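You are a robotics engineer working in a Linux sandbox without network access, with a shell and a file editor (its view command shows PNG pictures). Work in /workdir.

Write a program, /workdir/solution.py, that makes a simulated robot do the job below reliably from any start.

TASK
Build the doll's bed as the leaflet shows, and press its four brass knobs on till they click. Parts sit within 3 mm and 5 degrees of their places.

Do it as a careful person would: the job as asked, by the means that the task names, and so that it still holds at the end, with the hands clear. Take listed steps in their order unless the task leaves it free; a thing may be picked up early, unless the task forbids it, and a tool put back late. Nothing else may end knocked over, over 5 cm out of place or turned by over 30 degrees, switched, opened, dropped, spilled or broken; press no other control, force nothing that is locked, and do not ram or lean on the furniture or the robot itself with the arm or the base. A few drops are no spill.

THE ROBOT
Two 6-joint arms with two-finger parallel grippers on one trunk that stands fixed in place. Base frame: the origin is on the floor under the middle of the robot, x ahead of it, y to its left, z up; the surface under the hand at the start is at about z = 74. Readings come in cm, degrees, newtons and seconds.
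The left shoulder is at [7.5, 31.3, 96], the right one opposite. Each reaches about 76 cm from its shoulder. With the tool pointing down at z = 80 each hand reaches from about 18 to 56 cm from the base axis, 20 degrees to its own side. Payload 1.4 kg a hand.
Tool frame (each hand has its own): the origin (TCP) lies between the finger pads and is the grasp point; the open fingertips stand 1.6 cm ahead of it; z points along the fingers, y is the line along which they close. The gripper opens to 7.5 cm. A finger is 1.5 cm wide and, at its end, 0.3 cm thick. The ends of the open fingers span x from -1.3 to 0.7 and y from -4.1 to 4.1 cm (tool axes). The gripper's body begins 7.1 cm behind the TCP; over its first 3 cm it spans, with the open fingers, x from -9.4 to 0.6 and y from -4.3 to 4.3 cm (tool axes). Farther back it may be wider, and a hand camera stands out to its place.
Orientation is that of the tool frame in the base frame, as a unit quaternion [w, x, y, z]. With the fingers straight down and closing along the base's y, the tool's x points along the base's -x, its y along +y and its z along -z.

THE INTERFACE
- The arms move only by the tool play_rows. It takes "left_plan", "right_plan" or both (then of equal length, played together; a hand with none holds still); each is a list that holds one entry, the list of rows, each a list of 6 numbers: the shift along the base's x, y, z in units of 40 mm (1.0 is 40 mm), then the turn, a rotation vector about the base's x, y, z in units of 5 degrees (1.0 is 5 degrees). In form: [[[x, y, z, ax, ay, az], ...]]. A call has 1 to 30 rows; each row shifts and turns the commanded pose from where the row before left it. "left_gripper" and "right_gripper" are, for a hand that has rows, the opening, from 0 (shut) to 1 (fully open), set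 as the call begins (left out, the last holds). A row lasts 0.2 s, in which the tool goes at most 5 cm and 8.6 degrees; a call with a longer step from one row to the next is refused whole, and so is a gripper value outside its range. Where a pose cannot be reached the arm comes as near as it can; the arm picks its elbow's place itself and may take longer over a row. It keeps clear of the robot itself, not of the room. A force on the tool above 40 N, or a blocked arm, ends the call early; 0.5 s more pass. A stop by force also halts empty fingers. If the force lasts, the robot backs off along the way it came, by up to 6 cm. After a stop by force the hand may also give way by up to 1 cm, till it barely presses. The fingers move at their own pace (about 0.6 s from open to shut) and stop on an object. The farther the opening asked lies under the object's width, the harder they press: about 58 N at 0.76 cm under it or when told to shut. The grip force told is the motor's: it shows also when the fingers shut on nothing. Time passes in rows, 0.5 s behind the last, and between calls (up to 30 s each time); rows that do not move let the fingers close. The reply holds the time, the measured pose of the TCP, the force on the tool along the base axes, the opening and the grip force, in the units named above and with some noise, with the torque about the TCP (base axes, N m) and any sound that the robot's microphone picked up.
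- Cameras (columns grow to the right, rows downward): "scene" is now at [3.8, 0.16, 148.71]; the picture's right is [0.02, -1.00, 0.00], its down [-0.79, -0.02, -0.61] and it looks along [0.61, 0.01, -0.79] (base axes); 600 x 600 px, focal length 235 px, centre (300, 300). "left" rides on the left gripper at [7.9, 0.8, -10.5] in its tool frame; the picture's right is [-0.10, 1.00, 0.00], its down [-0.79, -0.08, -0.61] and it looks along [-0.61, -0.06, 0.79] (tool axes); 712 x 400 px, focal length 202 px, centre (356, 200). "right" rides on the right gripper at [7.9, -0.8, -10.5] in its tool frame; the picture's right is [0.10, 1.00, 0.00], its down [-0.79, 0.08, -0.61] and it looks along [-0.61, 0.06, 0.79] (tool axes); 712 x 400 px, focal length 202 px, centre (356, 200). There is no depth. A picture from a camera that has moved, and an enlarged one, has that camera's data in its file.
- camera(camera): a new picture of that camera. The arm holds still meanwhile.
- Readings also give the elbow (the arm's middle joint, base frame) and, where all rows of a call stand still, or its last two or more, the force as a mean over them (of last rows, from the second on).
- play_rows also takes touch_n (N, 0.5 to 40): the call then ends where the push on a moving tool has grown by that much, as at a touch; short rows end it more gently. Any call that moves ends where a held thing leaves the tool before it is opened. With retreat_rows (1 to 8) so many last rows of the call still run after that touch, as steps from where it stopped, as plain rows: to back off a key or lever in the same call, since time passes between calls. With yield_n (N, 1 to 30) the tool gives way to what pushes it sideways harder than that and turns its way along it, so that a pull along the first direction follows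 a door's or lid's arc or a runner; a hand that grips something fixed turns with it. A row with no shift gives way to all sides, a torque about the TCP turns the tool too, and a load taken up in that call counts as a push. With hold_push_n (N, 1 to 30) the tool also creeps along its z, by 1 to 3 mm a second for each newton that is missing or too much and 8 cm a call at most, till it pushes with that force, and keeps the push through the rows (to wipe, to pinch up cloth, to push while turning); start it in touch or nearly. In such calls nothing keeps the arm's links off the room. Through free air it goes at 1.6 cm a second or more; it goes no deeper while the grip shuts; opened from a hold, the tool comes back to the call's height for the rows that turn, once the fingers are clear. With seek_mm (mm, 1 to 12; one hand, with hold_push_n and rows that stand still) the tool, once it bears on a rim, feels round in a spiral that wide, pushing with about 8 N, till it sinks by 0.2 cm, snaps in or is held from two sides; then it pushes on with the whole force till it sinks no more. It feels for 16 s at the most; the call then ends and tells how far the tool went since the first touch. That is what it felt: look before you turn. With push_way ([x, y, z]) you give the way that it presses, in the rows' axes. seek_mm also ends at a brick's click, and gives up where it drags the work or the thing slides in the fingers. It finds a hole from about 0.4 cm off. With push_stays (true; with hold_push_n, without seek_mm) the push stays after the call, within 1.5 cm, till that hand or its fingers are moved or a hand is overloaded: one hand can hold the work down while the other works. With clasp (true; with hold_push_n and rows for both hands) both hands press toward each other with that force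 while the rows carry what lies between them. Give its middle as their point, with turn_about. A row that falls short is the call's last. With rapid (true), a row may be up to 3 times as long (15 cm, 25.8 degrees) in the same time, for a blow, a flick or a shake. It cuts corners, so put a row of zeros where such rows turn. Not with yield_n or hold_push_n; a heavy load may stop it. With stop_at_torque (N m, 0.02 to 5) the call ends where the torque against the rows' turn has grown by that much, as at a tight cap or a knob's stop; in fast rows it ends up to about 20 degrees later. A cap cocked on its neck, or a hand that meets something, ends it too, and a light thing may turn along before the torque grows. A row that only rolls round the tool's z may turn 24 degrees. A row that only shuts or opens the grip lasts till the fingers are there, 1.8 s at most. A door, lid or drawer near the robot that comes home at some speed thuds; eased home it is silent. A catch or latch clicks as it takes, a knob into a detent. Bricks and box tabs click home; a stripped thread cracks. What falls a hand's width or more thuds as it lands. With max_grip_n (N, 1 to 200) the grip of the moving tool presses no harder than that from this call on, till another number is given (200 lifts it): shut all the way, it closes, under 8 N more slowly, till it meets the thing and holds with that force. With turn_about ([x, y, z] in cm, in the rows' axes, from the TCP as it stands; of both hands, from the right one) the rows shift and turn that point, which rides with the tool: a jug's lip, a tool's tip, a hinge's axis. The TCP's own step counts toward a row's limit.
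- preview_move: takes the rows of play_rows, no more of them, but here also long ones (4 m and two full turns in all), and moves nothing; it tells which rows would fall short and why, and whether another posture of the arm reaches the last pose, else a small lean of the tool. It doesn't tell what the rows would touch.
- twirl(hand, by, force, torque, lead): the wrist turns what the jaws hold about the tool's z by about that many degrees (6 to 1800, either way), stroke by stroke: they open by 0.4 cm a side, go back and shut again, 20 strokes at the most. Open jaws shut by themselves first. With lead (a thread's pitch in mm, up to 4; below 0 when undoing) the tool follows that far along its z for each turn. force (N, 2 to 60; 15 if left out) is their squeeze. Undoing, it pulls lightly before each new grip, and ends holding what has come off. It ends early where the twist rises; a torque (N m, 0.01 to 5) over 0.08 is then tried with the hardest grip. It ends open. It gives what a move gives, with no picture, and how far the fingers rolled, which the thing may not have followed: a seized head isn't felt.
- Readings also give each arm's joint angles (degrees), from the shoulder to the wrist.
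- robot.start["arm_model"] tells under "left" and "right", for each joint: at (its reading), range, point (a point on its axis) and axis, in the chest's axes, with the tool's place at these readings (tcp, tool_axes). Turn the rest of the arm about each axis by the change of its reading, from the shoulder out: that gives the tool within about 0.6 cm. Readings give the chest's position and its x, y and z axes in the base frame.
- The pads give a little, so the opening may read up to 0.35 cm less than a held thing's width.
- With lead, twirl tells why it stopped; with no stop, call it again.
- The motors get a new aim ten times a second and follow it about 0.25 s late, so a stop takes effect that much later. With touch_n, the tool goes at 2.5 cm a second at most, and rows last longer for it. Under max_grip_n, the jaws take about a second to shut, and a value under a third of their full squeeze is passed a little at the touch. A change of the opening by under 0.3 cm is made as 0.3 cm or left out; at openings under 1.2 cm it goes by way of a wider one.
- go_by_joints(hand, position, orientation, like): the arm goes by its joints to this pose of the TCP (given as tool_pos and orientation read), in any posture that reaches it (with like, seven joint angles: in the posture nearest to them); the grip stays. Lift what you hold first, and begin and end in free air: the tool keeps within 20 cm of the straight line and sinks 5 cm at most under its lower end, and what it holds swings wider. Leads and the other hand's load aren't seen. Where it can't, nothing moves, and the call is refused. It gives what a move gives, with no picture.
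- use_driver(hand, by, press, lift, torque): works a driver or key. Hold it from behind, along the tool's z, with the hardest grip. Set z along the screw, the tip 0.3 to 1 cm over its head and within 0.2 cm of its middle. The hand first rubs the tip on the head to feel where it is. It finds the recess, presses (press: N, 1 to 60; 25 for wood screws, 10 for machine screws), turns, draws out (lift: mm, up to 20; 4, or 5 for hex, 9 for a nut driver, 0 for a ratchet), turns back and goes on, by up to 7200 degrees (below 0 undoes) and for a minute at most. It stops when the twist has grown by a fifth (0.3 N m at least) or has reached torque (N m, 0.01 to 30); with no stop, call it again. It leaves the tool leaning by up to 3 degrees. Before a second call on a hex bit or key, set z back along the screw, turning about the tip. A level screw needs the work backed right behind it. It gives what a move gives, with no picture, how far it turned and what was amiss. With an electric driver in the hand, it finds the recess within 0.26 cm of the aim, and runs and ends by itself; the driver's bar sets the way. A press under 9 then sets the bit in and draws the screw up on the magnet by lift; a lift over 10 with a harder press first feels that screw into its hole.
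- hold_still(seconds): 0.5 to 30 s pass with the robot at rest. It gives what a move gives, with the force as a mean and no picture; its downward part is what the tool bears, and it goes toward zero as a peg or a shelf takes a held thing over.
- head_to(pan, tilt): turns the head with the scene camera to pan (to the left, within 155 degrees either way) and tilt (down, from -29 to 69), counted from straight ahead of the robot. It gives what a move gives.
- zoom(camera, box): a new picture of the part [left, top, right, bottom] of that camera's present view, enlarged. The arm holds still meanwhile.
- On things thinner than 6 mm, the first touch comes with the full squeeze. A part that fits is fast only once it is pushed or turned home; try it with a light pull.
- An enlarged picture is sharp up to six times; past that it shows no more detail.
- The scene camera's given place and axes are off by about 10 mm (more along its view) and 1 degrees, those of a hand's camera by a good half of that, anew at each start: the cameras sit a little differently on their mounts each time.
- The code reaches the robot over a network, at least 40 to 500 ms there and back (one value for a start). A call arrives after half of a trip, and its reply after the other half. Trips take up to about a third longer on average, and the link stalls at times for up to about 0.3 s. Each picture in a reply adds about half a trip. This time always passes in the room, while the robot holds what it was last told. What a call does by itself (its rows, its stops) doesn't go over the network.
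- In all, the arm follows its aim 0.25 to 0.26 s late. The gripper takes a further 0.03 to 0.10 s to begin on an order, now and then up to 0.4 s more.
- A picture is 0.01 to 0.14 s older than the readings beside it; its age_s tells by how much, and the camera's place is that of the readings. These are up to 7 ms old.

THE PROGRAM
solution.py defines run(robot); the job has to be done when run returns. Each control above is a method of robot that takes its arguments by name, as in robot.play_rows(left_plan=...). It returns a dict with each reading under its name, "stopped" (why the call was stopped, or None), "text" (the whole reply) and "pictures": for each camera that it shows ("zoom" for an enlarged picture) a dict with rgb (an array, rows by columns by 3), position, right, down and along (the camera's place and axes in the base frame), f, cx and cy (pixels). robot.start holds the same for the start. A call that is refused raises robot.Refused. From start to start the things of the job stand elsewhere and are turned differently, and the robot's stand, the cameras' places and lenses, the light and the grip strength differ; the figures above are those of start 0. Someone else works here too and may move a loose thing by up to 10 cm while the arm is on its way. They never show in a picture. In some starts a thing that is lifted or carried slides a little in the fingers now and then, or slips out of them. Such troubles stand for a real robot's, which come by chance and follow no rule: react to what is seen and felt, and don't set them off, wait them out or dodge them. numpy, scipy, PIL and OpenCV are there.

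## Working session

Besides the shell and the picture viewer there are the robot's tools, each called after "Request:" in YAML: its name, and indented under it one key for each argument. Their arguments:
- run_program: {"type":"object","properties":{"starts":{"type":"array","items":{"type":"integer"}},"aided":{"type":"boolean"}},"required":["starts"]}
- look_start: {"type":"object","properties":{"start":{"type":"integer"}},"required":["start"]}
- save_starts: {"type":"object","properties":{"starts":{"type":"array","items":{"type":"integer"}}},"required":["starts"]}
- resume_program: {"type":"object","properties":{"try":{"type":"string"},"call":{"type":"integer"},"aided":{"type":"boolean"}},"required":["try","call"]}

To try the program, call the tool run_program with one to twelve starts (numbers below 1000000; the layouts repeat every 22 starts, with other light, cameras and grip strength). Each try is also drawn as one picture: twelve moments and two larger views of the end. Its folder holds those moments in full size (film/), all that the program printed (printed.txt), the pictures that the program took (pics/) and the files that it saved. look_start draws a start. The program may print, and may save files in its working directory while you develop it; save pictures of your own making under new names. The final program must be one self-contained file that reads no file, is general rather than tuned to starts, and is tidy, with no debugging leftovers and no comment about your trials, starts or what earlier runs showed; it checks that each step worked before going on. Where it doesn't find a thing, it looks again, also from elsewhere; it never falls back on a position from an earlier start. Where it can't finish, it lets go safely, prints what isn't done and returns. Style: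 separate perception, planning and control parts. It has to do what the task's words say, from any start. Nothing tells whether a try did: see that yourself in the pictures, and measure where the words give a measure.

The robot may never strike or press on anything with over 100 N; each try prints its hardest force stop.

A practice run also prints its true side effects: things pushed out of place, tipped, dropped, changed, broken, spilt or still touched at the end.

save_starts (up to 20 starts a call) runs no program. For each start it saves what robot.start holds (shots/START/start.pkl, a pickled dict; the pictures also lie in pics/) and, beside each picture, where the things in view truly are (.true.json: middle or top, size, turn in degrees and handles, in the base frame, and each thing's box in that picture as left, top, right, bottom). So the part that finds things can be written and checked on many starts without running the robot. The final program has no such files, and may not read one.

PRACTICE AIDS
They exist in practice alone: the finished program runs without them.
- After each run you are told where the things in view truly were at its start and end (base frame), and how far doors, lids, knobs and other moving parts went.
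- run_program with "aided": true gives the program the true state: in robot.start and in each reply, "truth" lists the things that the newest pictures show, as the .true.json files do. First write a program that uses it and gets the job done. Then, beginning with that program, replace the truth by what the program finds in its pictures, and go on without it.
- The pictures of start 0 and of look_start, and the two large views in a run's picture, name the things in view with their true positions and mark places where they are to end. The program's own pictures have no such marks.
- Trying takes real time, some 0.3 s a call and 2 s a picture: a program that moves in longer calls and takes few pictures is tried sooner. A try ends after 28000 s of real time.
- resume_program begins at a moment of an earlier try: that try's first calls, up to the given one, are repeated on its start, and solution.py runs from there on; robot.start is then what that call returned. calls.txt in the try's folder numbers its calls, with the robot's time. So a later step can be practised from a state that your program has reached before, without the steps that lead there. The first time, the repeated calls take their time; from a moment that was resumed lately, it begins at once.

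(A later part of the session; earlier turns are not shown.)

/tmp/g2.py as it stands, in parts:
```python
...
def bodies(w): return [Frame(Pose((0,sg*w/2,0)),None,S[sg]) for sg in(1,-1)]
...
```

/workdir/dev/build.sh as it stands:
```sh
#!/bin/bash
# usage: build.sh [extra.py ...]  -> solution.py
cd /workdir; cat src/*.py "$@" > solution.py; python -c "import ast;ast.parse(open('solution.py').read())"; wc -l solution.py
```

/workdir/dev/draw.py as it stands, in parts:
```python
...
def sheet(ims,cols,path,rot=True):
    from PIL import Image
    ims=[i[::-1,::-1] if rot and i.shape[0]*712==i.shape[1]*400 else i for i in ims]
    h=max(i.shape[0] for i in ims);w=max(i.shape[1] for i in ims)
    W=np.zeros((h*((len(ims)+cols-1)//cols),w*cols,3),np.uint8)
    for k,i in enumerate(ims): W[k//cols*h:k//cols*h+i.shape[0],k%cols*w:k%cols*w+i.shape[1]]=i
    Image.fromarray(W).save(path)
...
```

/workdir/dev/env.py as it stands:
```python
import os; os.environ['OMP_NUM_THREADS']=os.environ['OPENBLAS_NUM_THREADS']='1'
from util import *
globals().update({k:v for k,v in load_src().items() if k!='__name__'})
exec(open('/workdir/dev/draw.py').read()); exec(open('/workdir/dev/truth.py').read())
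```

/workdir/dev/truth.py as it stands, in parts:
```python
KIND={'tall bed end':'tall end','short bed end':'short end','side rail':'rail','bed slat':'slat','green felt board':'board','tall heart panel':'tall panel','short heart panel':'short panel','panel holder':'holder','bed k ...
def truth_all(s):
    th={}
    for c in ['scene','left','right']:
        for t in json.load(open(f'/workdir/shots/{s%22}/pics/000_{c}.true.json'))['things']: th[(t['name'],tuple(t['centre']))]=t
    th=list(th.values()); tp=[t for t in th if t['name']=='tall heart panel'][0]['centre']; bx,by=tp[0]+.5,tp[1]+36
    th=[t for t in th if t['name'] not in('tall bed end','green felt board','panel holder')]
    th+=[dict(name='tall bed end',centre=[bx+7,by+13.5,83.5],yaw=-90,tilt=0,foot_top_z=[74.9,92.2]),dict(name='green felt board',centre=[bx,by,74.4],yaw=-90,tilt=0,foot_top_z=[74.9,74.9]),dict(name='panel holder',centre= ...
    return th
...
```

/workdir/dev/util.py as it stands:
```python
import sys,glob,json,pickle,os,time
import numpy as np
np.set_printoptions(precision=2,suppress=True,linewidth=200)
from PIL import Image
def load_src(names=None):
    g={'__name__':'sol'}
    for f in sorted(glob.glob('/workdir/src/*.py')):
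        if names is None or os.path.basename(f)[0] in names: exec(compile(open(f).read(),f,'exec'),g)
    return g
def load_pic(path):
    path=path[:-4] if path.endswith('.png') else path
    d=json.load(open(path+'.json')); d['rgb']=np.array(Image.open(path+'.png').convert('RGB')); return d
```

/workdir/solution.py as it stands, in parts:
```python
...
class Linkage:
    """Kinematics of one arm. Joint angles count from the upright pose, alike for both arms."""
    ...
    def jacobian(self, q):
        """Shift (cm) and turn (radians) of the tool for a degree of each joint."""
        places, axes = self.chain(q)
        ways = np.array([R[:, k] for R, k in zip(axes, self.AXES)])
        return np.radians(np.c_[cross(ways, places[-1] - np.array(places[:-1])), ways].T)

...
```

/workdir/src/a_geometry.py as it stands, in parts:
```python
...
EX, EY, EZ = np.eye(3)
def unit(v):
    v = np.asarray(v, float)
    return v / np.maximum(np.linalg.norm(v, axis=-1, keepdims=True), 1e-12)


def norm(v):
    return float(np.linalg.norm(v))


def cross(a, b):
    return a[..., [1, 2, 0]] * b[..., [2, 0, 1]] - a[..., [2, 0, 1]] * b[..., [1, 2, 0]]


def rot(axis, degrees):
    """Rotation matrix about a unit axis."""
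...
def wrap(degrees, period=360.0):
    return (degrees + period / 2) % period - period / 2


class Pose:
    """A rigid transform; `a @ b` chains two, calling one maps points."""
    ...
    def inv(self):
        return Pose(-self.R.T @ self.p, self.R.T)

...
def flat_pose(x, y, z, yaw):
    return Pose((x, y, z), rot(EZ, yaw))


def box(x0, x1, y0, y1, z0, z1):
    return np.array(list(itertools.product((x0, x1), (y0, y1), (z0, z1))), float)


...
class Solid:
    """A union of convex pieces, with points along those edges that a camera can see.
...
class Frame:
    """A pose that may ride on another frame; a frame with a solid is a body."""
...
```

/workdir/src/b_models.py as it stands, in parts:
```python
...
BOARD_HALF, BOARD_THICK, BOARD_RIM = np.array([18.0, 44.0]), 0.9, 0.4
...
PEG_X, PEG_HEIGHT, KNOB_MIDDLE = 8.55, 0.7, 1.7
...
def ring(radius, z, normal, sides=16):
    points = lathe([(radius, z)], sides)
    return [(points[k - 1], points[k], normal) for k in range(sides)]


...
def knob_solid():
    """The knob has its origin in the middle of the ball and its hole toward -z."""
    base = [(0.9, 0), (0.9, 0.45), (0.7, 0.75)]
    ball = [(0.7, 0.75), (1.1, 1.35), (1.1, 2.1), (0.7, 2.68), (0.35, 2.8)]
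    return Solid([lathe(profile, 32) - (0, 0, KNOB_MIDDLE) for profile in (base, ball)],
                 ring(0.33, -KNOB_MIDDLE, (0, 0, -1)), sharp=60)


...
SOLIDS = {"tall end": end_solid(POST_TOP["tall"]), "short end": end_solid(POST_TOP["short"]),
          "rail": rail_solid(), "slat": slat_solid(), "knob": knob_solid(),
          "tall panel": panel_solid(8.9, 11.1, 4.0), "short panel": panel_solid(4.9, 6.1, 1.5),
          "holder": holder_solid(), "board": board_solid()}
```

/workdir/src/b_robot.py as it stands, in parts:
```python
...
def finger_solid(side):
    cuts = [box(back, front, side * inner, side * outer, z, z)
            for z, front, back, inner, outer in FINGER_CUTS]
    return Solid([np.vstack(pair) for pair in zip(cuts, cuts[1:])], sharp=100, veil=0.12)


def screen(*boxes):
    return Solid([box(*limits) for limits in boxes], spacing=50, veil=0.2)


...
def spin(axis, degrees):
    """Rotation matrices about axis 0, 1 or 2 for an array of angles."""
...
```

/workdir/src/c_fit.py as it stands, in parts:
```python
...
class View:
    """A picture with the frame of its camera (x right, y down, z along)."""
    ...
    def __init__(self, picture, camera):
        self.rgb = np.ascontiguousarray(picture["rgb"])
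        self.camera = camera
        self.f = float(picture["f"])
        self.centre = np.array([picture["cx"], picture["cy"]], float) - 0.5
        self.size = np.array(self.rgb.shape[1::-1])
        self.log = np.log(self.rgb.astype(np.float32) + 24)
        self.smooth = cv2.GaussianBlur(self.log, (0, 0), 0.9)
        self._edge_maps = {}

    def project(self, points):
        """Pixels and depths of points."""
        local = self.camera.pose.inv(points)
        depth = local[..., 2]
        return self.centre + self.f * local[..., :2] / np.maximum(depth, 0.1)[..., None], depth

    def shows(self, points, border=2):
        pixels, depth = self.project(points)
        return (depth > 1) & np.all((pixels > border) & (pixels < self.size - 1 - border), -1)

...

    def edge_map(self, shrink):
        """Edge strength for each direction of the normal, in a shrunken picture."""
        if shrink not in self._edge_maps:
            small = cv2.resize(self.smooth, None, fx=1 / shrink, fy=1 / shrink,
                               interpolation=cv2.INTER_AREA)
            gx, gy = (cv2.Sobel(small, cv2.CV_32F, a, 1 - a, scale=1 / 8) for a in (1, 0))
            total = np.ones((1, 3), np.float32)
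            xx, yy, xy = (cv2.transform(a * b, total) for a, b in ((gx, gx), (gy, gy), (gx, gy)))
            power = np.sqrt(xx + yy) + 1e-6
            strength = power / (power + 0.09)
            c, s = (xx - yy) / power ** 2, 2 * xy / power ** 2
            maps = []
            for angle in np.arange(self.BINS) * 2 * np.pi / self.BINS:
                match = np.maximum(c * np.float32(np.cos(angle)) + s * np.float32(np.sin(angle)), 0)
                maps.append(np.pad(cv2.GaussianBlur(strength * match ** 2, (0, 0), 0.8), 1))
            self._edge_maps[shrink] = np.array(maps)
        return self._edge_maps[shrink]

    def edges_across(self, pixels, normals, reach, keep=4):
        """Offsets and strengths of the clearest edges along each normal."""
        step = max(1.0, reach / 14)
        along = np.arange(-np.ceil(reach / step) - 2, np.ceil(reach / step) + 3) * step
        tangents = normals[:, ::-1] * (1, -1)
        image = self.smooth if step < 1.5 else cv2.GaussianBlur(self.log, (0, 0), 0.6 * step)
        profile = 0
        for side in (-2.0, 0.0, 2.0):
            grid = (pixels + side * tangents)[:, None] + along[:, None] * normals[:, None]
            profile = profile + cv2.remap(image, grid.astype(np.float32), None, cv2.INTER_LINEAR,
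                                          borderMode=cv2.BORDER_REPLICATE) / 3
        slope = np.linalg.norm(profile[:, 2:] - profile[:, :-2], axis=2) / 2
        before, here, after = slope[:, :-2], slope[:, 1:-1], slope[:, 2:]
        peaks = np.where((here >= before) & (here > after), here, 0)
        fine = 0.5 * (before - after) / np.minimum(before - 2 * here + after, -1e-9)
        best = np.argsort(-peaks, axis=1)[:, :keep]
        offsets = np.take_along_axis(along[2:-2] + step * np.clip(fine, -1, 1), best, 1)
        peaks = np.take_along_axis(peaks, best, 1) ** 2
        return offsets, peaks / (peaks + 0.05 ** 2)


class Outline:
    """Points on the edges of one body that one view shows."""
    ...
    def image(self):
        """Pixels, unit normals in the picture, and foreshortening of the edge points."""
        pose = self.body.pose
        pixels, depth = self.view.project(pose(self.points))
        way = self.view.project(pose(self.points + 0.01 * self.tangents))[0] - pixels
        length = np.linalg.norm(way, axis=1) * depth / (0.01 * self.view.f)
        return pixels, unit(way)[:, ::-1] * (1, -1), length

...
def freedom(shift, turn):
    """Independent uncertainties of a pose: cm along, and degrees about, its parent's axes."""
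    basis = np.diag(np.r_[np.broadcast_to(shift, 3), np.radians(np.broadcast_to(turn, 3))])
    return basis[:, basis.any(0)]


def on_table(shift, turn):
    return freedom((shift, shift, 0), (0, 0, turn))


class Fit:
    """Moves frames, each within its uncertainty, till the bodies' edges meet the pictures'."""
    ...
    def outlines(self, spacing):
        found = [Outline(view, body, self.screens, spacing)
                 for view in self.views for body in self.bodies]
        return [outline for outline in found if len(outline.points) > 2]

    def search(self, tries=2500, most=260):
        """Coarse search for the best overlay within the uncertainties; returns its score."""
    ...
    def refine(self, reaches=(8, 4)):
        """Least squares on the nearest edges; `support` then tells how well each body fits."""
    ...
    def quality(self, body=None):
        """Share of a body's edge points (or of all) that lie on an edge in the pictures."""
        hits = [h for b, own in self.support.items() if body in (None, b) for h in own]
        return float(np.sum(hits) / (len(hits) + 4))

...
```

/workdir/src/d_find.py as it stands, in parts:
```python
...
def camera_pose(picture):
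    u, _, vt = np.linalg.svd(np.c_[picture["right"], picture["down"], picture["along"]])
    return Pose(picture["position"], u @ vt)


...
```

```bash
cd /workdir
cat > /tmp/k.py <<'E'
import sys; sys.path.insert(0,'/workdir/dev')
from env import *
fs=glob.glob('/workdir/runs/01[01]_start*/survey.pkl'); D=[]; KK=[]
for f in fs:
    O=pickle.load(open(f,'rb'))
    for m in O['moves']:
        L=Linkage(O['start']['arm_model'][m['side']],[0,0,96])
        J=np.degrees(L.jacobian(m['q'])); tau=J.T@np.r_[np.array(m['F'])/100,m['T']]
        KK.append((m['aim']-m['q'],tau,m['tag']=='hold'))
        if m['tag']!='hold': D.append((f+m['side'],m['tag'],m['kw'].get('hold',3),m['goal']-m['q0'],m['q']-m['goal']))
d=np.array([x[3] for x in D]); e=np.array([x[4] for x in D]); hold=np.array([x[2] for x in D]); nud=np.array([x[1]=='nudge' for x in D]); far=np.array([x[1]=='far' for x in D]); who=np.array([x[0] for x in D])
for j in range(6):
    s='J%d '%(j+1); z=nud&(d[:,j]==0); s+='still %.2f/%.2f |'%(e[z,j].mean(),e[z,j].std())
    for sg in(1,-1):
        for lo,hi in((.05,.2),(.2,.5),(.5,1.1),(1.1,3)):
            k=nud&(sg*d[:,j]>lo)&(sg*d[:,j]<=hi); s+=' %+.2f/%.2f'%((sg*e[k,j]).mean(),e[k,j].std())
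        k=far&(sg*d[:,j]>3); s+=' far %+.2f/%.2f |'%((sg*e[k,j]).mean(),e[k,j].std()) if k.any() else ' |'
    s+=' hold2 %+.2f hold3 %+.2f'%tuple(np.mean((np.sign(d[:,j])*e[:,j])[nud&(hold==h)&(np.abs(d[:,j])>.2)]) for h in(2,3))
    k=nud&(np.abs(d[:,j])>.3); o=np.sign(d[:,j])*e[:,j]; mu=np.array([o[k&(who==w)].mean() if (k&(who==w)).any() else 0 for w in who]); s+=' sd within %.2f between %.2f'%((o-mu)[k].std(),mu[k].std())
    print(s)
a=np.array([k[0] for k in KK]); t=np.array([k[1] for k in KK]); h=np.array([k[2] for k in KK])
for j in range(6):
    A=np.c_[np.radians(a[:,j]),np.ones(len(a))]; c=np.linalg.lstsq(A[h],t[h,j],rcond=None)[0]; print('K',j+1,c,'res',(A@c-t[:,j])[h].std().round(3),(A@c-t[:,j])[~h].std().round(3))
E
python /tmp/k.py
```

```text
J1 still 0.01/0.06 | -0.05/0.05 -0.15/0.10 -0.18/0.13 +0.00/0.09 far +0.11/0.17 | -0.04/0.08 -0.12/0.10 -0.10/0.17 +0.01/0.13 far +0.17/0.18 | hold2 -0.10 hold3 -0.06 sd within 0.10 between 0.11
J2 still 0.01/0.03 | -0.10/0.06 -0.23/0.12 -0.28/0.21 -0.34/0.28 far +0.06/0.32 | -0.13/0.06 -0.30/0.09 -0.51/0.14 -0.30/0.31 far -0.40/0.18 | hold2 -0.38 hold3 -0.31 sd within 0.15 between 0.17
J3 still -0.01/0.05 | +0.22/0.22 +0.19/0.25 +0.18/0.17 +0.03/0.37 far +0.15/0.31 | +0.09/0.20 +0.16/0.29 +0.22/0.30 +0.25/0.27 far +0.02/0.48 | hold2 +0.16 hold3 +0.17 sd within 0.24 between 0.17
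J4 still 0.00/0.05 | +0.26/0.18 +0.28/0.22 +0.30/0.27 +0.14/0.22 far +0.35/0.33 | +0.26/0.23 +0.21/0.20 +0.10/0.20 +0.07/0.17 far +0.22/0.25 | hold2 +0.10 hold3 +0.25 sd within 0.20 between 0.15
J5 still -0.00/0.06 | -0.07/0.10 -0.15/0.11 -0.13/0.20 -0.35/0.17 far -0.16/0.13 | -0.07/0.05 -0.14/0.11 -0.24/0.11 -0.23/0.20 far -0.09/0.11 | hold2 -0.27 hold3 -0.15 sd within 0.13 between 0.11
J6 still -0.00/0.04 | -0.03/0.10 -0.10/0.15 -0.14/0.21 -0.15/0.22 far -0.19/0.24 | -0.01/0.12 -0.11/0.11 -0.16/0.14 -0.24/0.15 far -0.14/0.17 | hold2 -0.18 hold3 -0.10 sd within 0.11 between 0.14
K 1 [-28.75  -0.02] res 0.177 0.253
K 2 [42.41  0.48] res 0.68 0.636
K 3 [-134.11   -0.25] res 0.838 0.847
K 4 [12.2   0.27] res 0.975 0.549
K 5 [-5.31  0.01] res 0.086 0.188
K 6 [-9.6  -0.02] res 0.049 0.065
```

```bash
cd /workdir; cat > dev/surv.py <<'E'
from env import *
SURV=[0,1,2,3,4,5,6,7,8,10,12,14,17]
def survey(s): return pickle.load(open(glob.glob(f'/workdir/runs/01[01]_start{s}/survey.pkl')[0],'rb'))
def truth_list(s,O):
    T=O['truth']['things'] if isinstance(O['truth'],dict) else O['truth']; T=list(T)
    for t in truth_all(s):
        if not any(u['name']==t['name'] and np.linalg.norm(np.subtract(u['centre'],t['centre']))<1.5 for u in T): T.append(t)
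    return [t for t in T if t['name'] in KIND]
E
cat > /tmp/k.py <<'E'
import sys; sys.path.insert(0,'/workdir/dev')
from surv import *
ims=[]; ims2=[]
for s in SURV:
    O=survey(s); cam=Frame(camera_pose(O['pics'][0])); V=[View(p,cam) for p in O['pics']]
    T=truth_list(s,O); b=[t for t in T if t['name']=='green felt board'][0]['centre']
    B=Frame(flat_pose(b[0],b[1],74.9,0),None,SOLIDS['board'])
    f=Fit(V[:1],[B],{cam:freedom(1.2,1.)}); f.search(); f.refine((4,3)); f=Fit(V[1:],[B],{cam:freedom(.4,.3)}); f.refine((10,6,3))
    print(s,round(f.quality(),2),[(t['name'][4:],t['tilt']) for t in T if t['tilt'] not in(0,90) or (t['tilt'] and 'knob' not in t['name'])],len(T))
    for t in T:
        if t['name']=='bed knob':
            for v in V[1:]:
                if v.shows(np.array(t['centre']),22):
                    u=v.project(np.array(t['centre']))[0].astype(int); ims.append(cv2.resize(v.rgb[u[1]-22:u[1]+22,u[0]-22:u[0]+22],None,fx=2,fy=2,interpolation=cv2.INTER_CUBIC)); break
    xs,ys=np.arange(24,-26,-.25)+b[0],np.arange(62,-56,-.25)+b[1]; G=np.stack(np.broadcast_arrays(xs[:,None],ys,76.),-1); im=np.zeros(G.shape,np.uint8)
    for v in V:
        m=v.shows(G); im[m]=cv2.remap(v.rgb,v.project(G)[0].astype(np.float32),None,cv2.INTER_LINEAR)[m]
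    ims2.append(im)
sheet(ims,16,'/tmp/b.png'); sheet(ims2[1:],3,'/tmp/a.png')
E
python /tmp/k.py
```

```text
0 0.93 [('slat', 90), ('knob', 162)] 17
1 0.92 [] 17
2 0.92 [] 17
3 0.88 [] 17
4 0.9 [] 17
5 0.95 [] 17
6 0.87 [(' rail', 3)] 17
7 0.93 [] 17
8 0.86 [('slat', 8)] 16
10 0.92 [('slat', 90), ('knob', 70), ('knob', 85)] 17
12 0.9 [] 17
14 0.92 [] 17
17 0.92 [] 17
```

View /tmp/a.png

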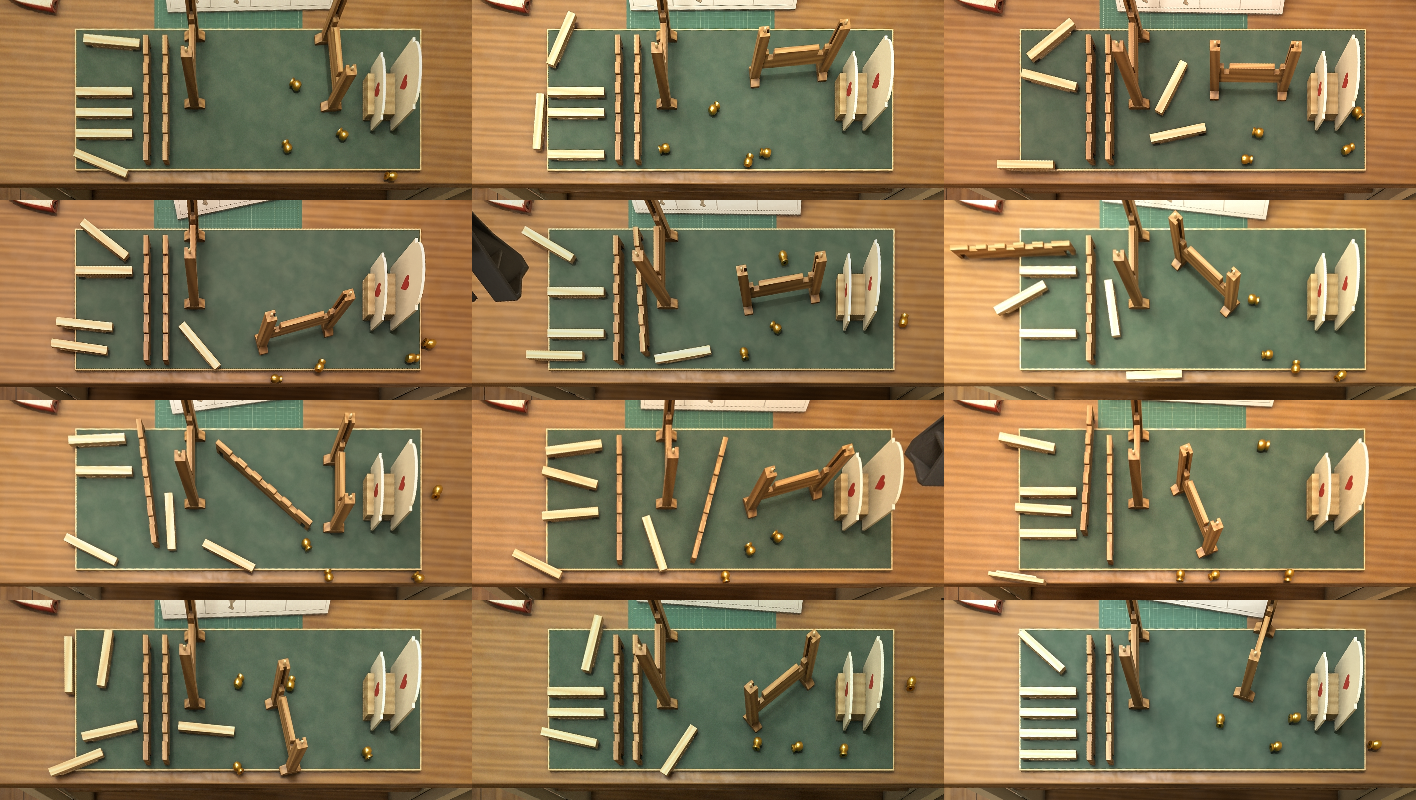

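View /tmp/b.png

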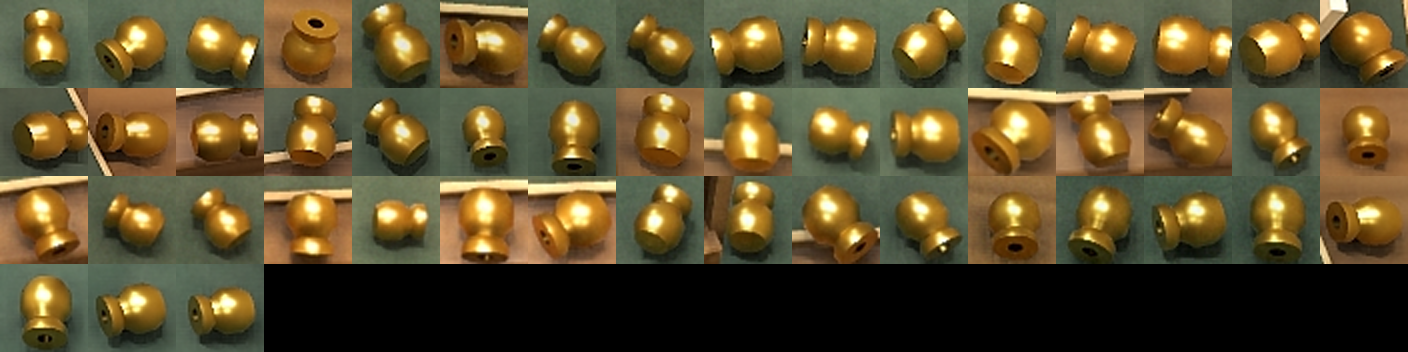

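```bash
cd /workdir
python - <<'E'
p='/workdir/src/b_models.py'; s=open(p).read()
s=s.replace('''                 ring(0.33, -KNOB_MIDDLE, (0, 0, -1)), sharp=60)''','''                 ring(0.33, -KNOB_MIDDLE, -EZ) + ring(0.705, 2.685 - KNOB_MIDDLE, EZ), sharp=60)''')
s+='''
COUNTS = {"tall end": 1, "short end": 1, "tall panel": 1, "short panel": 1, "slat": 5, "rail": 2, "knob": 4}

# The ways in which a part can lie, as turns about its own x axis, the usual one first.
ROLLS = {"end": (0, 90), "panel": (0, 90), "slat": (0, 90, -90, 180), "rail": (0, 90, -90, 180),
         "knob": (90, 0, 162), "holder": (0,)}


def family(kind):
    return kind.split()[-1]


def resting(kind, R, x, y, floor):
    """The pose in which a part with these axes rests on a floor, its middle over (x, y)."""
    solid = SOLIDS[kind]
    middle = R @ solid.centre
    return Pose((x - middle[0], y - middle[1], floor - (solid.corners @ R[2]).min()), R)
'''
open(p,'w').write(s)
p='/workdir/src/b_robot.py'; s=open(p).read()
s=s.replace('''    return Solid([np.vstack(pair) for pair in zip(cuts, cuts[1:])], sharp=100, veil=0.12)
''','''    pieces = [np.vstack(pair) for pair in zip(cuts, cuts[1:])]
    return Solid(pieces, bulk=pieces, sharp=100, veil=0.12)
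''')
s=s.replace('''    return Solid([box(*limits) for limits in boxes], spacing=50, veil=0.2)
''','''    pieces = [box(*limits) for limits in boxes]
    return Solid(pieces, bulk=pieces, spacing=50, veil=0.2)
''')
open(p,'w').write(s)

p='/workdir/src/c_fit.py'; s=open(p).read()
s=s.replace('''        image = self.smooth if step < 1.5 else cv2.GaussianBlur(self.log, (0, 0), 0.6 * step)
''','''        image = self.smooth if step < 1.5 else self.blurred(round(step) * 0.6)
''')
s=s.replace('''        self._edge_maps = {}

''','''        self._edge_maps, self._blurred = {}, {}

''',1)
s=s.replace('''    def edge_map(self, shrink):''','''    def blurred(self, sigma):
        if sigma not in self._blurred:
            self._blurred[sigma] = cv2.GaussianBlur(self.log, (0, 0), sigma)
        return self._blurred[sigma]

    def cover(self, bodies):
        """Mask of the pixels that these bodies take up."""
        mask = np.zeros(self.rgb.shape[:2], np.uint8)
        for body in bodies:
            for low, high in body.solid.bulk:
                pixels, depth = self.project(body.pose(box(*np.c_[low, high].ravel())))
                if depth.max() > 1:
                    hull = cv2.convexHull(np.clip(pixels, -9000, 9000).astype(np.int32))
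                    cv2.fillConvexPoly(mask, hull, 1)
        return mask

    def edge_map(self, shrink):''')
s=s.replace('''        found = [Outline(view, body, self.screens, spacing)
                 for view in self.views for body in self.bodies]
        return [outline for outline in found if len(outline.points) > 2]
''','''        centres = np.array([s.pose(s.solid.centre) for s in self.screens])
        radii = np.array([s.solid.radius + s.solid.veil for s in self.screens])
        found = []
        for view in self.views:
            rays = centres - view.camera.pose.p
            away = np.linalg.norm(rays, axis=1)
            spread = np.where(away > radii, np.arcsin(np.minimum(radii / away, 1)), np.pi)
            frame = unit(view.rays([(0, 0), view.size / 2, view.size]))
            field = np.arccos(frame @ frame[1] - 1e-9).max()
            for i, body in enumerate(self.bodies):
                if np.arccos(unit(rays[i]) @ frame[1] * 0.999999) < field + spread[i]:
                    apart = np.arccos(unit(rays) @ unit(rays[i]) * 0.999999)
                    before = (apart < spread + spread[i]) & (away - radii < away[i] + radii[i])
                    others = [self.screens[k] for k in np.flatnonzero(before)]
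                    found.append(Outline(view, body, others, spacing))
        return [outline for outline in found if len(outline.points) > 2]
''')
open(p,'w').write(s)
E
cat >> src/d_find.py <<'E'


def mosaic(pictures, camera):
    """One view made of enlargements of the same camera, the first of them at the back."""
    f = max(picture["f"] for picture in pictures[1:])
    spans = [(np.array([(0, 0), picture["rgb"].shape[1::-1]]) - (picture["cx"], picture["cy"]))
             * f / picture["f"] for picture in pictures]
    low, high = np.min(spans[1:], (0, 1)), np.max(spans[1:], (0, 1))
    size = np.ceil(high - low).astype(int)
    rgb = np.zeros((size[1], size[0], 3), np.uint8)
    for picture, span in zip(pictures, spans):
        scale = f / picture["f"]
        warp = np.c_[scale * np.eye(2), span[0] - low + (scale - 1) / 2]
        cv2.warpAffine(picture["rgb"], warp, tuple(size), rgb, cv2.INTER_LINEAR, cv2.BORDER_TRANSPARENT)
    return View({"rgb": rgb, "f": f, "cx": -low[0], "cy": -low[1]}, camera)


def ramp(value, low, high):
    return np.clip((value - low) / (high - low), 0, 1)


class Finder:
    """Finds parts in one view: by colour and contrast first, then by fitting their edges."""

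    NEUTRAL = 0.4

    def __init__(self, view, board, known):
        self.view, self.board, self.known = view, board, list(known)
        self.colour = view.blurred(1.5)
        self.hidden = view.cover(self.known)
        spots = np.mgrid[-16:17:2, -42:43:2, 0:1].reshape(3, -1).T
        felt, shown = self._at(self.colour, board.pose(spots))
        felt = felt[shown & (felt[:, 1] > felt[:, 0])]
        felt = np.median(felt, 0) if len(felt) > 10 else np.log([105, 130, 110])
        red, green, blue = np.moveaxis(self.colour - felt.astype(np.float32), 2, 0)
        yellow = (green - blue) - 0.6 * (red - green)
        self.materials = {"wood": ramp(red - green, 0.2, 0.35),
                          "paint": ramp(green, 0.0, 0.25) * ramp(red - green, 0.52, 0.38),
                          "brass": ramp(yellow, 0.12, 0.35) * ramp(red - green, 0.1, 0.2)}

    def _at(self, image, points):
        pixels, depth = self.view.project(points)
        u, v = (np.clip(pixels[..., a] + 0.5, 0, self.view.size[a] - 1).astype(int) for a in (0, 1))
        inside = (depth > 1) & (u > 0) & (v > 0) & (u < self.view.size[0] - 1) & (v < self.view.size[1] - 1)
        return image[v, u], inside & (self.hidden[v, u] == 0)

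    def floor(self, x, y):
        """Height of what lies under places: the felt, or the table beside it."""
        local = self.board.pose.inv(np.stack(np.broadcast_arrays(x, y, 0.0), -1))
        return self.board.pose.p[2] - BOARD_THICK * np.any(np.abs(local[..., :2]) > BOARD_HALF, -1)

    @staticmethod
    def _probes(kind):
        """Points inside a part, each with the line that it sits on and the part's girth there."""
        if kind == "knob":
            return [(np.zeros(3), axis, np.full(3, 0.75)) for axis in (EX, EY, unit(EX + EY), unit(EX - EY))]
        probes = []
        for low, high in SOLIDS[kind].bulk:
            half, long = (high - low) / 2, np.argmax(high - low)
            if half[long] > 3:
                axis = np.eye(3)[long]
                for share in (0, -0.85, 0.85, -0.45, 0.45):
                    probes.append(((low + high) / 2 + share * half * axis, axis, half * (1 - axis)))
        return sorted(probes, key=lambda probe: abs(probe[0][0]))

    def proposals(self, kind, roll, places, most):
        """The likeliest poses of a part that lies in this way over one of the places."""
        solid = SOLIDS[kind]
        material = self.materials[{"knob": "brass", "slat": "paint", "panel": "paint"}.get(family(kind), "wood")]
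        period = 360 if family(kind) in ("end", "panel") and roll else 180
        yaws = np.linspace(0, period, 1 if kind == "knob" else int(solid.high[0] * period / 45), endpoint=False)
        R = spin(2, yaws) @ rot(EX, 0 if kind == "knob" else roll)
        lying = resting(kind, rot(EX, roll), 0, 0, 0)
        middles = np.c_[places, self.floor(*places.T) + lying(solid.centre)[2]]
        probes = self._probes(kind)
        if family(kind) != "end":
            like, shown = self._at(material, middles)
            middles = middles[(like > 0.3) | ~shown & self.view.shows(middles)]
        spot, turn = np.mgrid[:len(middles), :len(yaws)].reshape(2, -1)
        score = np.zeros(len(spot))
        for k, (point, axis, girth) in enumerate(probes):
            inner = middles[spot] + (R @ (point - solid.centre * (kind != "knob")))[turn]
            across = unit(cross((R @ axis)[turn], inner - self.view.camera.pose.p))
            reach = np.abs(np.einsum("na,nab->nb", across, R[turn])) @ girth + 0.7
            like, shown = self._at(material, inner)
            colour, stands_out = self._at(self.colour, inner)[0], 0
            for side in (-1, 1):
                beside, free = self._at(self.colour, inner + side * across * reach[:, None])
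                contrast = ramp(np.linalg.norm(beside - colour, axis=1), 0.08, 0.4)
                stands_out = stands_out + np.where(free, contrast, 0.7) / 2
            score += np.where(shown, like * stands_out ** 2, self.NEUTRAL)
            keep = score > 0.5 * (k + 1) - 0.35 - 0.08 * k
            spot, turn, score = spot[keep], turn[keep], score[keep]
        if kind in ("slat", "rail"):
            for side in (-1, 1):
                like, shown = self._at(material, middles[spot] + R[turn, :, 0] * side * (solid.high[0] + 1.2))
                score -= np.where(shown, like, self.NEUTRAL) * 0.5
        poses = []
        while len(score) and len(poses) < most:
            best = np.argmax(score)
            x, y, _ = middles[spot[best]]
            poses.append(resting(kind, rot(EZ, yaws[turn[best]]) @ rot(EX, roll), x, y, self.floor(x, y)))
            near = np.linalg.norm(middles[spot] - middles[spot[best]], axis=1) < 2.2
            keep = ~(near & (np.abs(wrap(yaws[turn] - yaws[turn[best]], period)) < 15))
            spot, turn, score = spot[keep], turn[keep], score[keep]
        return poses

    def looseness(self, kind, pose):
        """How a resting part may differ from a rough guess; on the board's edge it may tilt."""
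        solid = SOLIDS[kind]
        corners = pose(box(*np.c_[solid.low, solid.high].ravel()))
        askew = np.ptp(self.floor(*corners[:, :2].T)) > 0 and family(kind) in ("slat", "rail", "knob")
        turn = 45 / solid.radius if kind != "knob" else 18
        if kind == "knob":
            tilt = 12 if askew or pose.tilt > 120 else 3
            return freedom((0.5, 0.5, 0.3 if askew else 0), (tilt, tilt, turn))
        if family(kind) == "panel":
            return freedom((0.8, 0.5, 0.4), (0.5, 0.5, turn))
        along = np.diag([1.3, 0.5, 0.4 * askew, np.radians(5 * askew), np.radians(0.6 * turn * askew),
                         np.radians(turn)])
        return np.kron(np.eye(2), rot(EZ, pose.yaw)) @ along[:, along.any(0)]

    def weigh(self, kind, pose, views, search=True):
        """Fits a part from a rough guess; returns its merit and its pose."""
        body = Frame(pose, None, SOLIDS[kind])
        fit = Fit(views, [body], {body: self.looseness(kind, pose)}, self.known, 4 if kind == "knob" else 8)
        if search:
            fit.search(tries=700, most=120)
        fit.refine((5, 3) if search else (8, 4))
        return fit.quality() - 0.004 * fit.x @ fit.x, body.pose

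    def identify(self, kind, pose, views):
        """Tries each way in which the part could lie at about this pose; returns the best."""
        x, y, _ = pose(SOLIDS[kind].centre)
        if kind == "knob":
            ball = pose.p
            guesses = [resting(kind, rot(EZ, yaw) @ rot(EX, roll), 0, 0, 0) for roll in ROLLS[kind]
                       for yaw in range(0, 360, {90: 30, 0: 360}.get(roll, 120))]
            eye = views[0].camera.pose.p
            heights = [self.floor(*ball[:2]) + guess.p[2] for guess in guesses]
            guesses = [Pose(eye + (ball - eye) * (z - eye[2]) / (ball[2] - eye[2]), guess.R)
                       for guess, z in zip(guesses, heights)]
        elif kind in ("slat", "rail"):
            guesses = [resting(kind, rot(EZ, pose.yaw) @ rot(EX, roll), x, y, self.floor(x, y))
                       for roll in ROLLS[kind]]
        else:
            guesses = [pose]
        return max((self.weigh(kind, guess, views, kind != "knob") for guess in guesses), key=lambda m: m[0])

    def collides(self, kind, pose):
        """Whether a part at this pose would share its room with a known one."""
        solid = SOLIDS[kind]
        points = pose(solid.points[::max(1, len(solid.points) // 150)] * 0.9 + solid.centre * 0.1)
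        return any(np.mean(other.solid.depth(other.pose.inv(points)) > 0) > 0.1
                   for other in self.known if isinstance(other, Part))

    def find(self, kind, count, places, rolls=None):
        """Up to `count` parts of a kind over the places; they join the known bodies."""
        found = []
        for roll in rolls or ROLLS[family(kind)][:1]:
            rough = [self.weigh(kind, pose, [self.view]) if kind != "knob" else self.identify(kind, pose, [self.view])
                     for pose in self.proposals(kind, roll, places, 2 * (count - len(found)) + 2)]
            for merit, pose in sorted(rough, key=lambda m: -m[0]):
                if len(found) == count or merit < 0.35 or self.collides(kind, pose):
                    continue
                if kind in ("slat", "rail"):
                    merit, pose = max([(merit, pose), self.identify(kind, pose, [self.view])], key=lambda m: m[0])
                if merit > SURE_MERIT:
                    found.append(Part(kind, pose))
                    found[-1].merit = merit
                    self.known.append(found[-1])
                    self.hidden |= self.view.cover(found[-1:])
            if len(found) == count:
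                break
        return found


SURE_MERIT = 0.45


class Part(Frame):
    """A thing of the job, with the uncertainty of its pose in its parent's axes."""

    def __init__(self, kind, pose):
        super().__init__(pose, None, SOLIDS[kind])
        self.kind, self.doubt, self.built = kind, on_table(0.15, 1), False

    @property
    def middle(self):
        return self.pose(self.solid.centre)
E
cat > /tmp/k.py <<'E'
import sys; sys.path.insert(0,'/workdir/dev')
from surv import *
for s in ([int(a) for a in sys.argv[1:]] or SURV):
    O=survey(s); cam=Frame(camera_pose(O['pics'][0])); t0=time.time(); V=[View(O['pics'][0],cam),mosaic(O['pics'],cam)]
    T=truth_list(s,O); b=[t for t in T if t['name']=='green felt board'][0]['centre']
    B=Frame(flat_pose(b[0],b[1],74.9,0),None,SOLIDS['board'])
    f=Fit(V[:1],[B],{cam:freedom(1.2,1.)}); f.search(); f.refine((4,3)); f=Fit(V[1:],[B],{cam:freedom(.4,.3)}); f.refine((10,6,3))
    F=Finder(V[1],B,[]); places=B.pose(np.mgrid[-24:24:.7,-54:62:.7,0:1].reshape(3,-1).T)[:,:2]
    out=f'{s}:'
    for kind,n in COUNTS.items():
        t1=time.time(); P=F.find(kind,n,places); out+=f' | {kind[:7]} {time.time()-t1:.1f}s'
        for p in P:
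            t=min((t for t in T if KIND[t['name']]==kind),key=lambda t:norm(p.middle-t['centre']))
            e=norm(p.middle-t['centre']); dt=abs(p.pose.tilt-t['tilt'])
            out+=f' {p.merit:.2f}'+(f'(e{e:.1f})' if e>.3 else '')+(f'(t{p.pose.tilt:.0f}/{t["tilt"]})' if dt>8 else '')
        if len(P)<n: out+=' MISSING'
    print(out)
E
python /tmp/k.py
```

```text
0: | tall en 0.6s 0.82 | short e 0.4s 0.73 | tall pa 0.2s 0.80(e0.5) | short p 0.2s 0.80 | slat 0.3s 0.89(e0.3) 0.88 0.87 0.88 0.58(e9.4)(t90/0) | rail 0.5s 0.87 0.55(e23.8)(t167/0) | knob 0.5s 0.72(e0.8) 0.70(e0.3) 0.64(e0.9)(t168/90) 0.57(e0.5)(t95/162)
1: | tall en 0.5s 0.76 | short e 0.4s 0.76 | tall pa 0.2s MISSING | short p 0.2s 0.55(e51.5) | slat 0.4s 0.88 0.88 0.87 0.80 0.80 | rail 0.5s 0.85 0.57(e17.6)(t165/0) | knob 0.5s 0.72(e0.5) 0.69(e0.3) 0.68(e0.7)(t5/90) 0.68(e0.5)
2: | tall en 0.5s 0.74 | short e 0.4s 0.72 | tall pa 0.2s 0.47(e37.0) | short p 0.2s 0.53(e51.3) | slat 0.3s 0.88 0.86 0.82 0.81 0.55(e11.8) | rail 0.4s 0.57(e19.1)(t169/0) 0.53(e36.8)(t69/0) | knob 0.5s 0.70(e0.6) 0.68(e0.6) 0.64 0.55(e0.6)(t163/90)
3: | tall en 0.5s 0.74 | short e 0.4s 0.75 | tall pa 0.2s 0.54(e7.1) | short p 0.2s 0.47(e28.7) | slat 0.4s 0.91(e0.3) 0.90 0.89 0.89(e0.3) 0.88 | rail 0.5s 0.85 0.83 | knob 0.5s 0.66(e0.3) 0.60(e1.0)(t149/90) 0.58(e0.8)(t164/90) 0.58(e0.4)
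4: | tall en 0.5s 0.80 | short e 0.4s 0.74 | tall pa 0.2s 0.55(e36.8) | short p 0.2s 0.56(e51.8) | slat 0.3s 0.91 0.92 0.91(e0.3) 0.84 0.82 | rail 0.4s 0.87 0.56(e52.3)(t166/0) | knob 0.5s 0.64(e1.8)(t99/90) 0.58(e0.9) 0.56(e1.6) 0.55(e0.6)
5: | tall en 0.5s 0.76 | short e 0.4s 0.71 | tall pa 0.2s 0.47(e36.6) | short p 0.2s 0.53(e7.4) | slat 0.3s 0.91 0.89 0.87 0.87 0.80(e0.8)(t16/0) | rail 0.5s 0.88 0.83 | knob 0.5s 0.76(e0.8)(t3/90) 0.67(e0.4) 0.65(e0.6)(t161/90) 0.58(e0.6)
6: | tall en 0.5s 0.76 | short e 0.4s 0.73 | tall pa 0.2s 0.52(e7.0) | short p 0.2s 0.51(e45.6) | slat 0.3s 0.90 0.85 0.83 0.76 0.60(e8.0) | rail 0.5s 0.79(e1.5) 0.76(e0.7) | knob 0.5s 0.76(e0.4) 0.71(e0.5)(t5/90) 0.67(e0.4) 0.63(e0.6)
7: | tall en 0.5s 0.79 | short e 0.4s 0.79 | tall pa 0.2s 0.71(e0.6) | short p 0.2s 0.79 | slat 0.3s 0.88 0.92 0.84 0.84 0.74 | rail 0.5s 0.88 0.84 | knob 0.5s 0.69(e0.9)(t74/90) 0.62(e0.4) 0.61(e2.0)(t81/90) 0.60
8: | tall en 0.5s 0.74 | short e 0.4s 0.71 | tall pa 0.2s 0.62(e39.0) | short p 0.2s 0.59(e56.0) | slat 0.3s 0.91 0.91(t10/0) 0.89 0.87 0.58(e1.0) | rail 0.3s MISSING | knob 0.5s 0.74 0.72(t82/90) 0.67(e0.8)(t3/90) 0.47(e41.9)
10: | tall en 0.5s 0.74 | short e 0.4s 0.78 | tall pa 0.2s 0.48(e67.3) | short p 0.2s 0.57(e51.8) | slat 0.3s 0.88 0.85 0.84 0.78 0.53(e71.5) | rail 0.4s 0.84 0.52(e25.3)(t180/0) | knob 0.5s 0.76 0.71(e0.4)(t11/85) 0.71(e0.3)(t81/90) 0.65(e0.4)(t155/70)
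12: | tall en 0.4s 0.75 | short e 0.4s 0.77 | tall pa 0.2s 0.48(e36.6) | short p 0.2s 0.57(e52.0) | slat 0.3s 0.90(e1.5) 0.88 0.87 0.85 0.75 | rail 0.4s 0.84 0.55(e50.7)(t71/0) | knob 0.5s 0.82(t74/90) 0.60(e0.5) 0.59(e0.6)(t177/90) 0.54(e0.8)
14: | tall en 0.5s 0.78 | short e 0.4s 0.73 | tall pa 0.2s 0.55(e33.4) | short p 0.2s 0.52(e8.1) | slat 0.4s 0.90 0.89 0.87 0.83 0.82 | rail 0.5s 0.85 0.82 | knob 0.5s 0.66(e1.2) 0.64(e0.4) 0.63(e0.4) 0.59(e0.9)
17: | tall en 0.4s 0.80 | short e 0.3s 0.81 | tall pa 0.2s 0.50(e2.7) | short p 0.2s 0.79 | slat 0.3s 0.91 0.89 0.87 0.84 0.82 | rail 0.5s 0.85 0.84 | knob 0.6s 0.88 0.82 0.70(e0.5)(t3/90) 0.68(e0.5)(t78/90)
```

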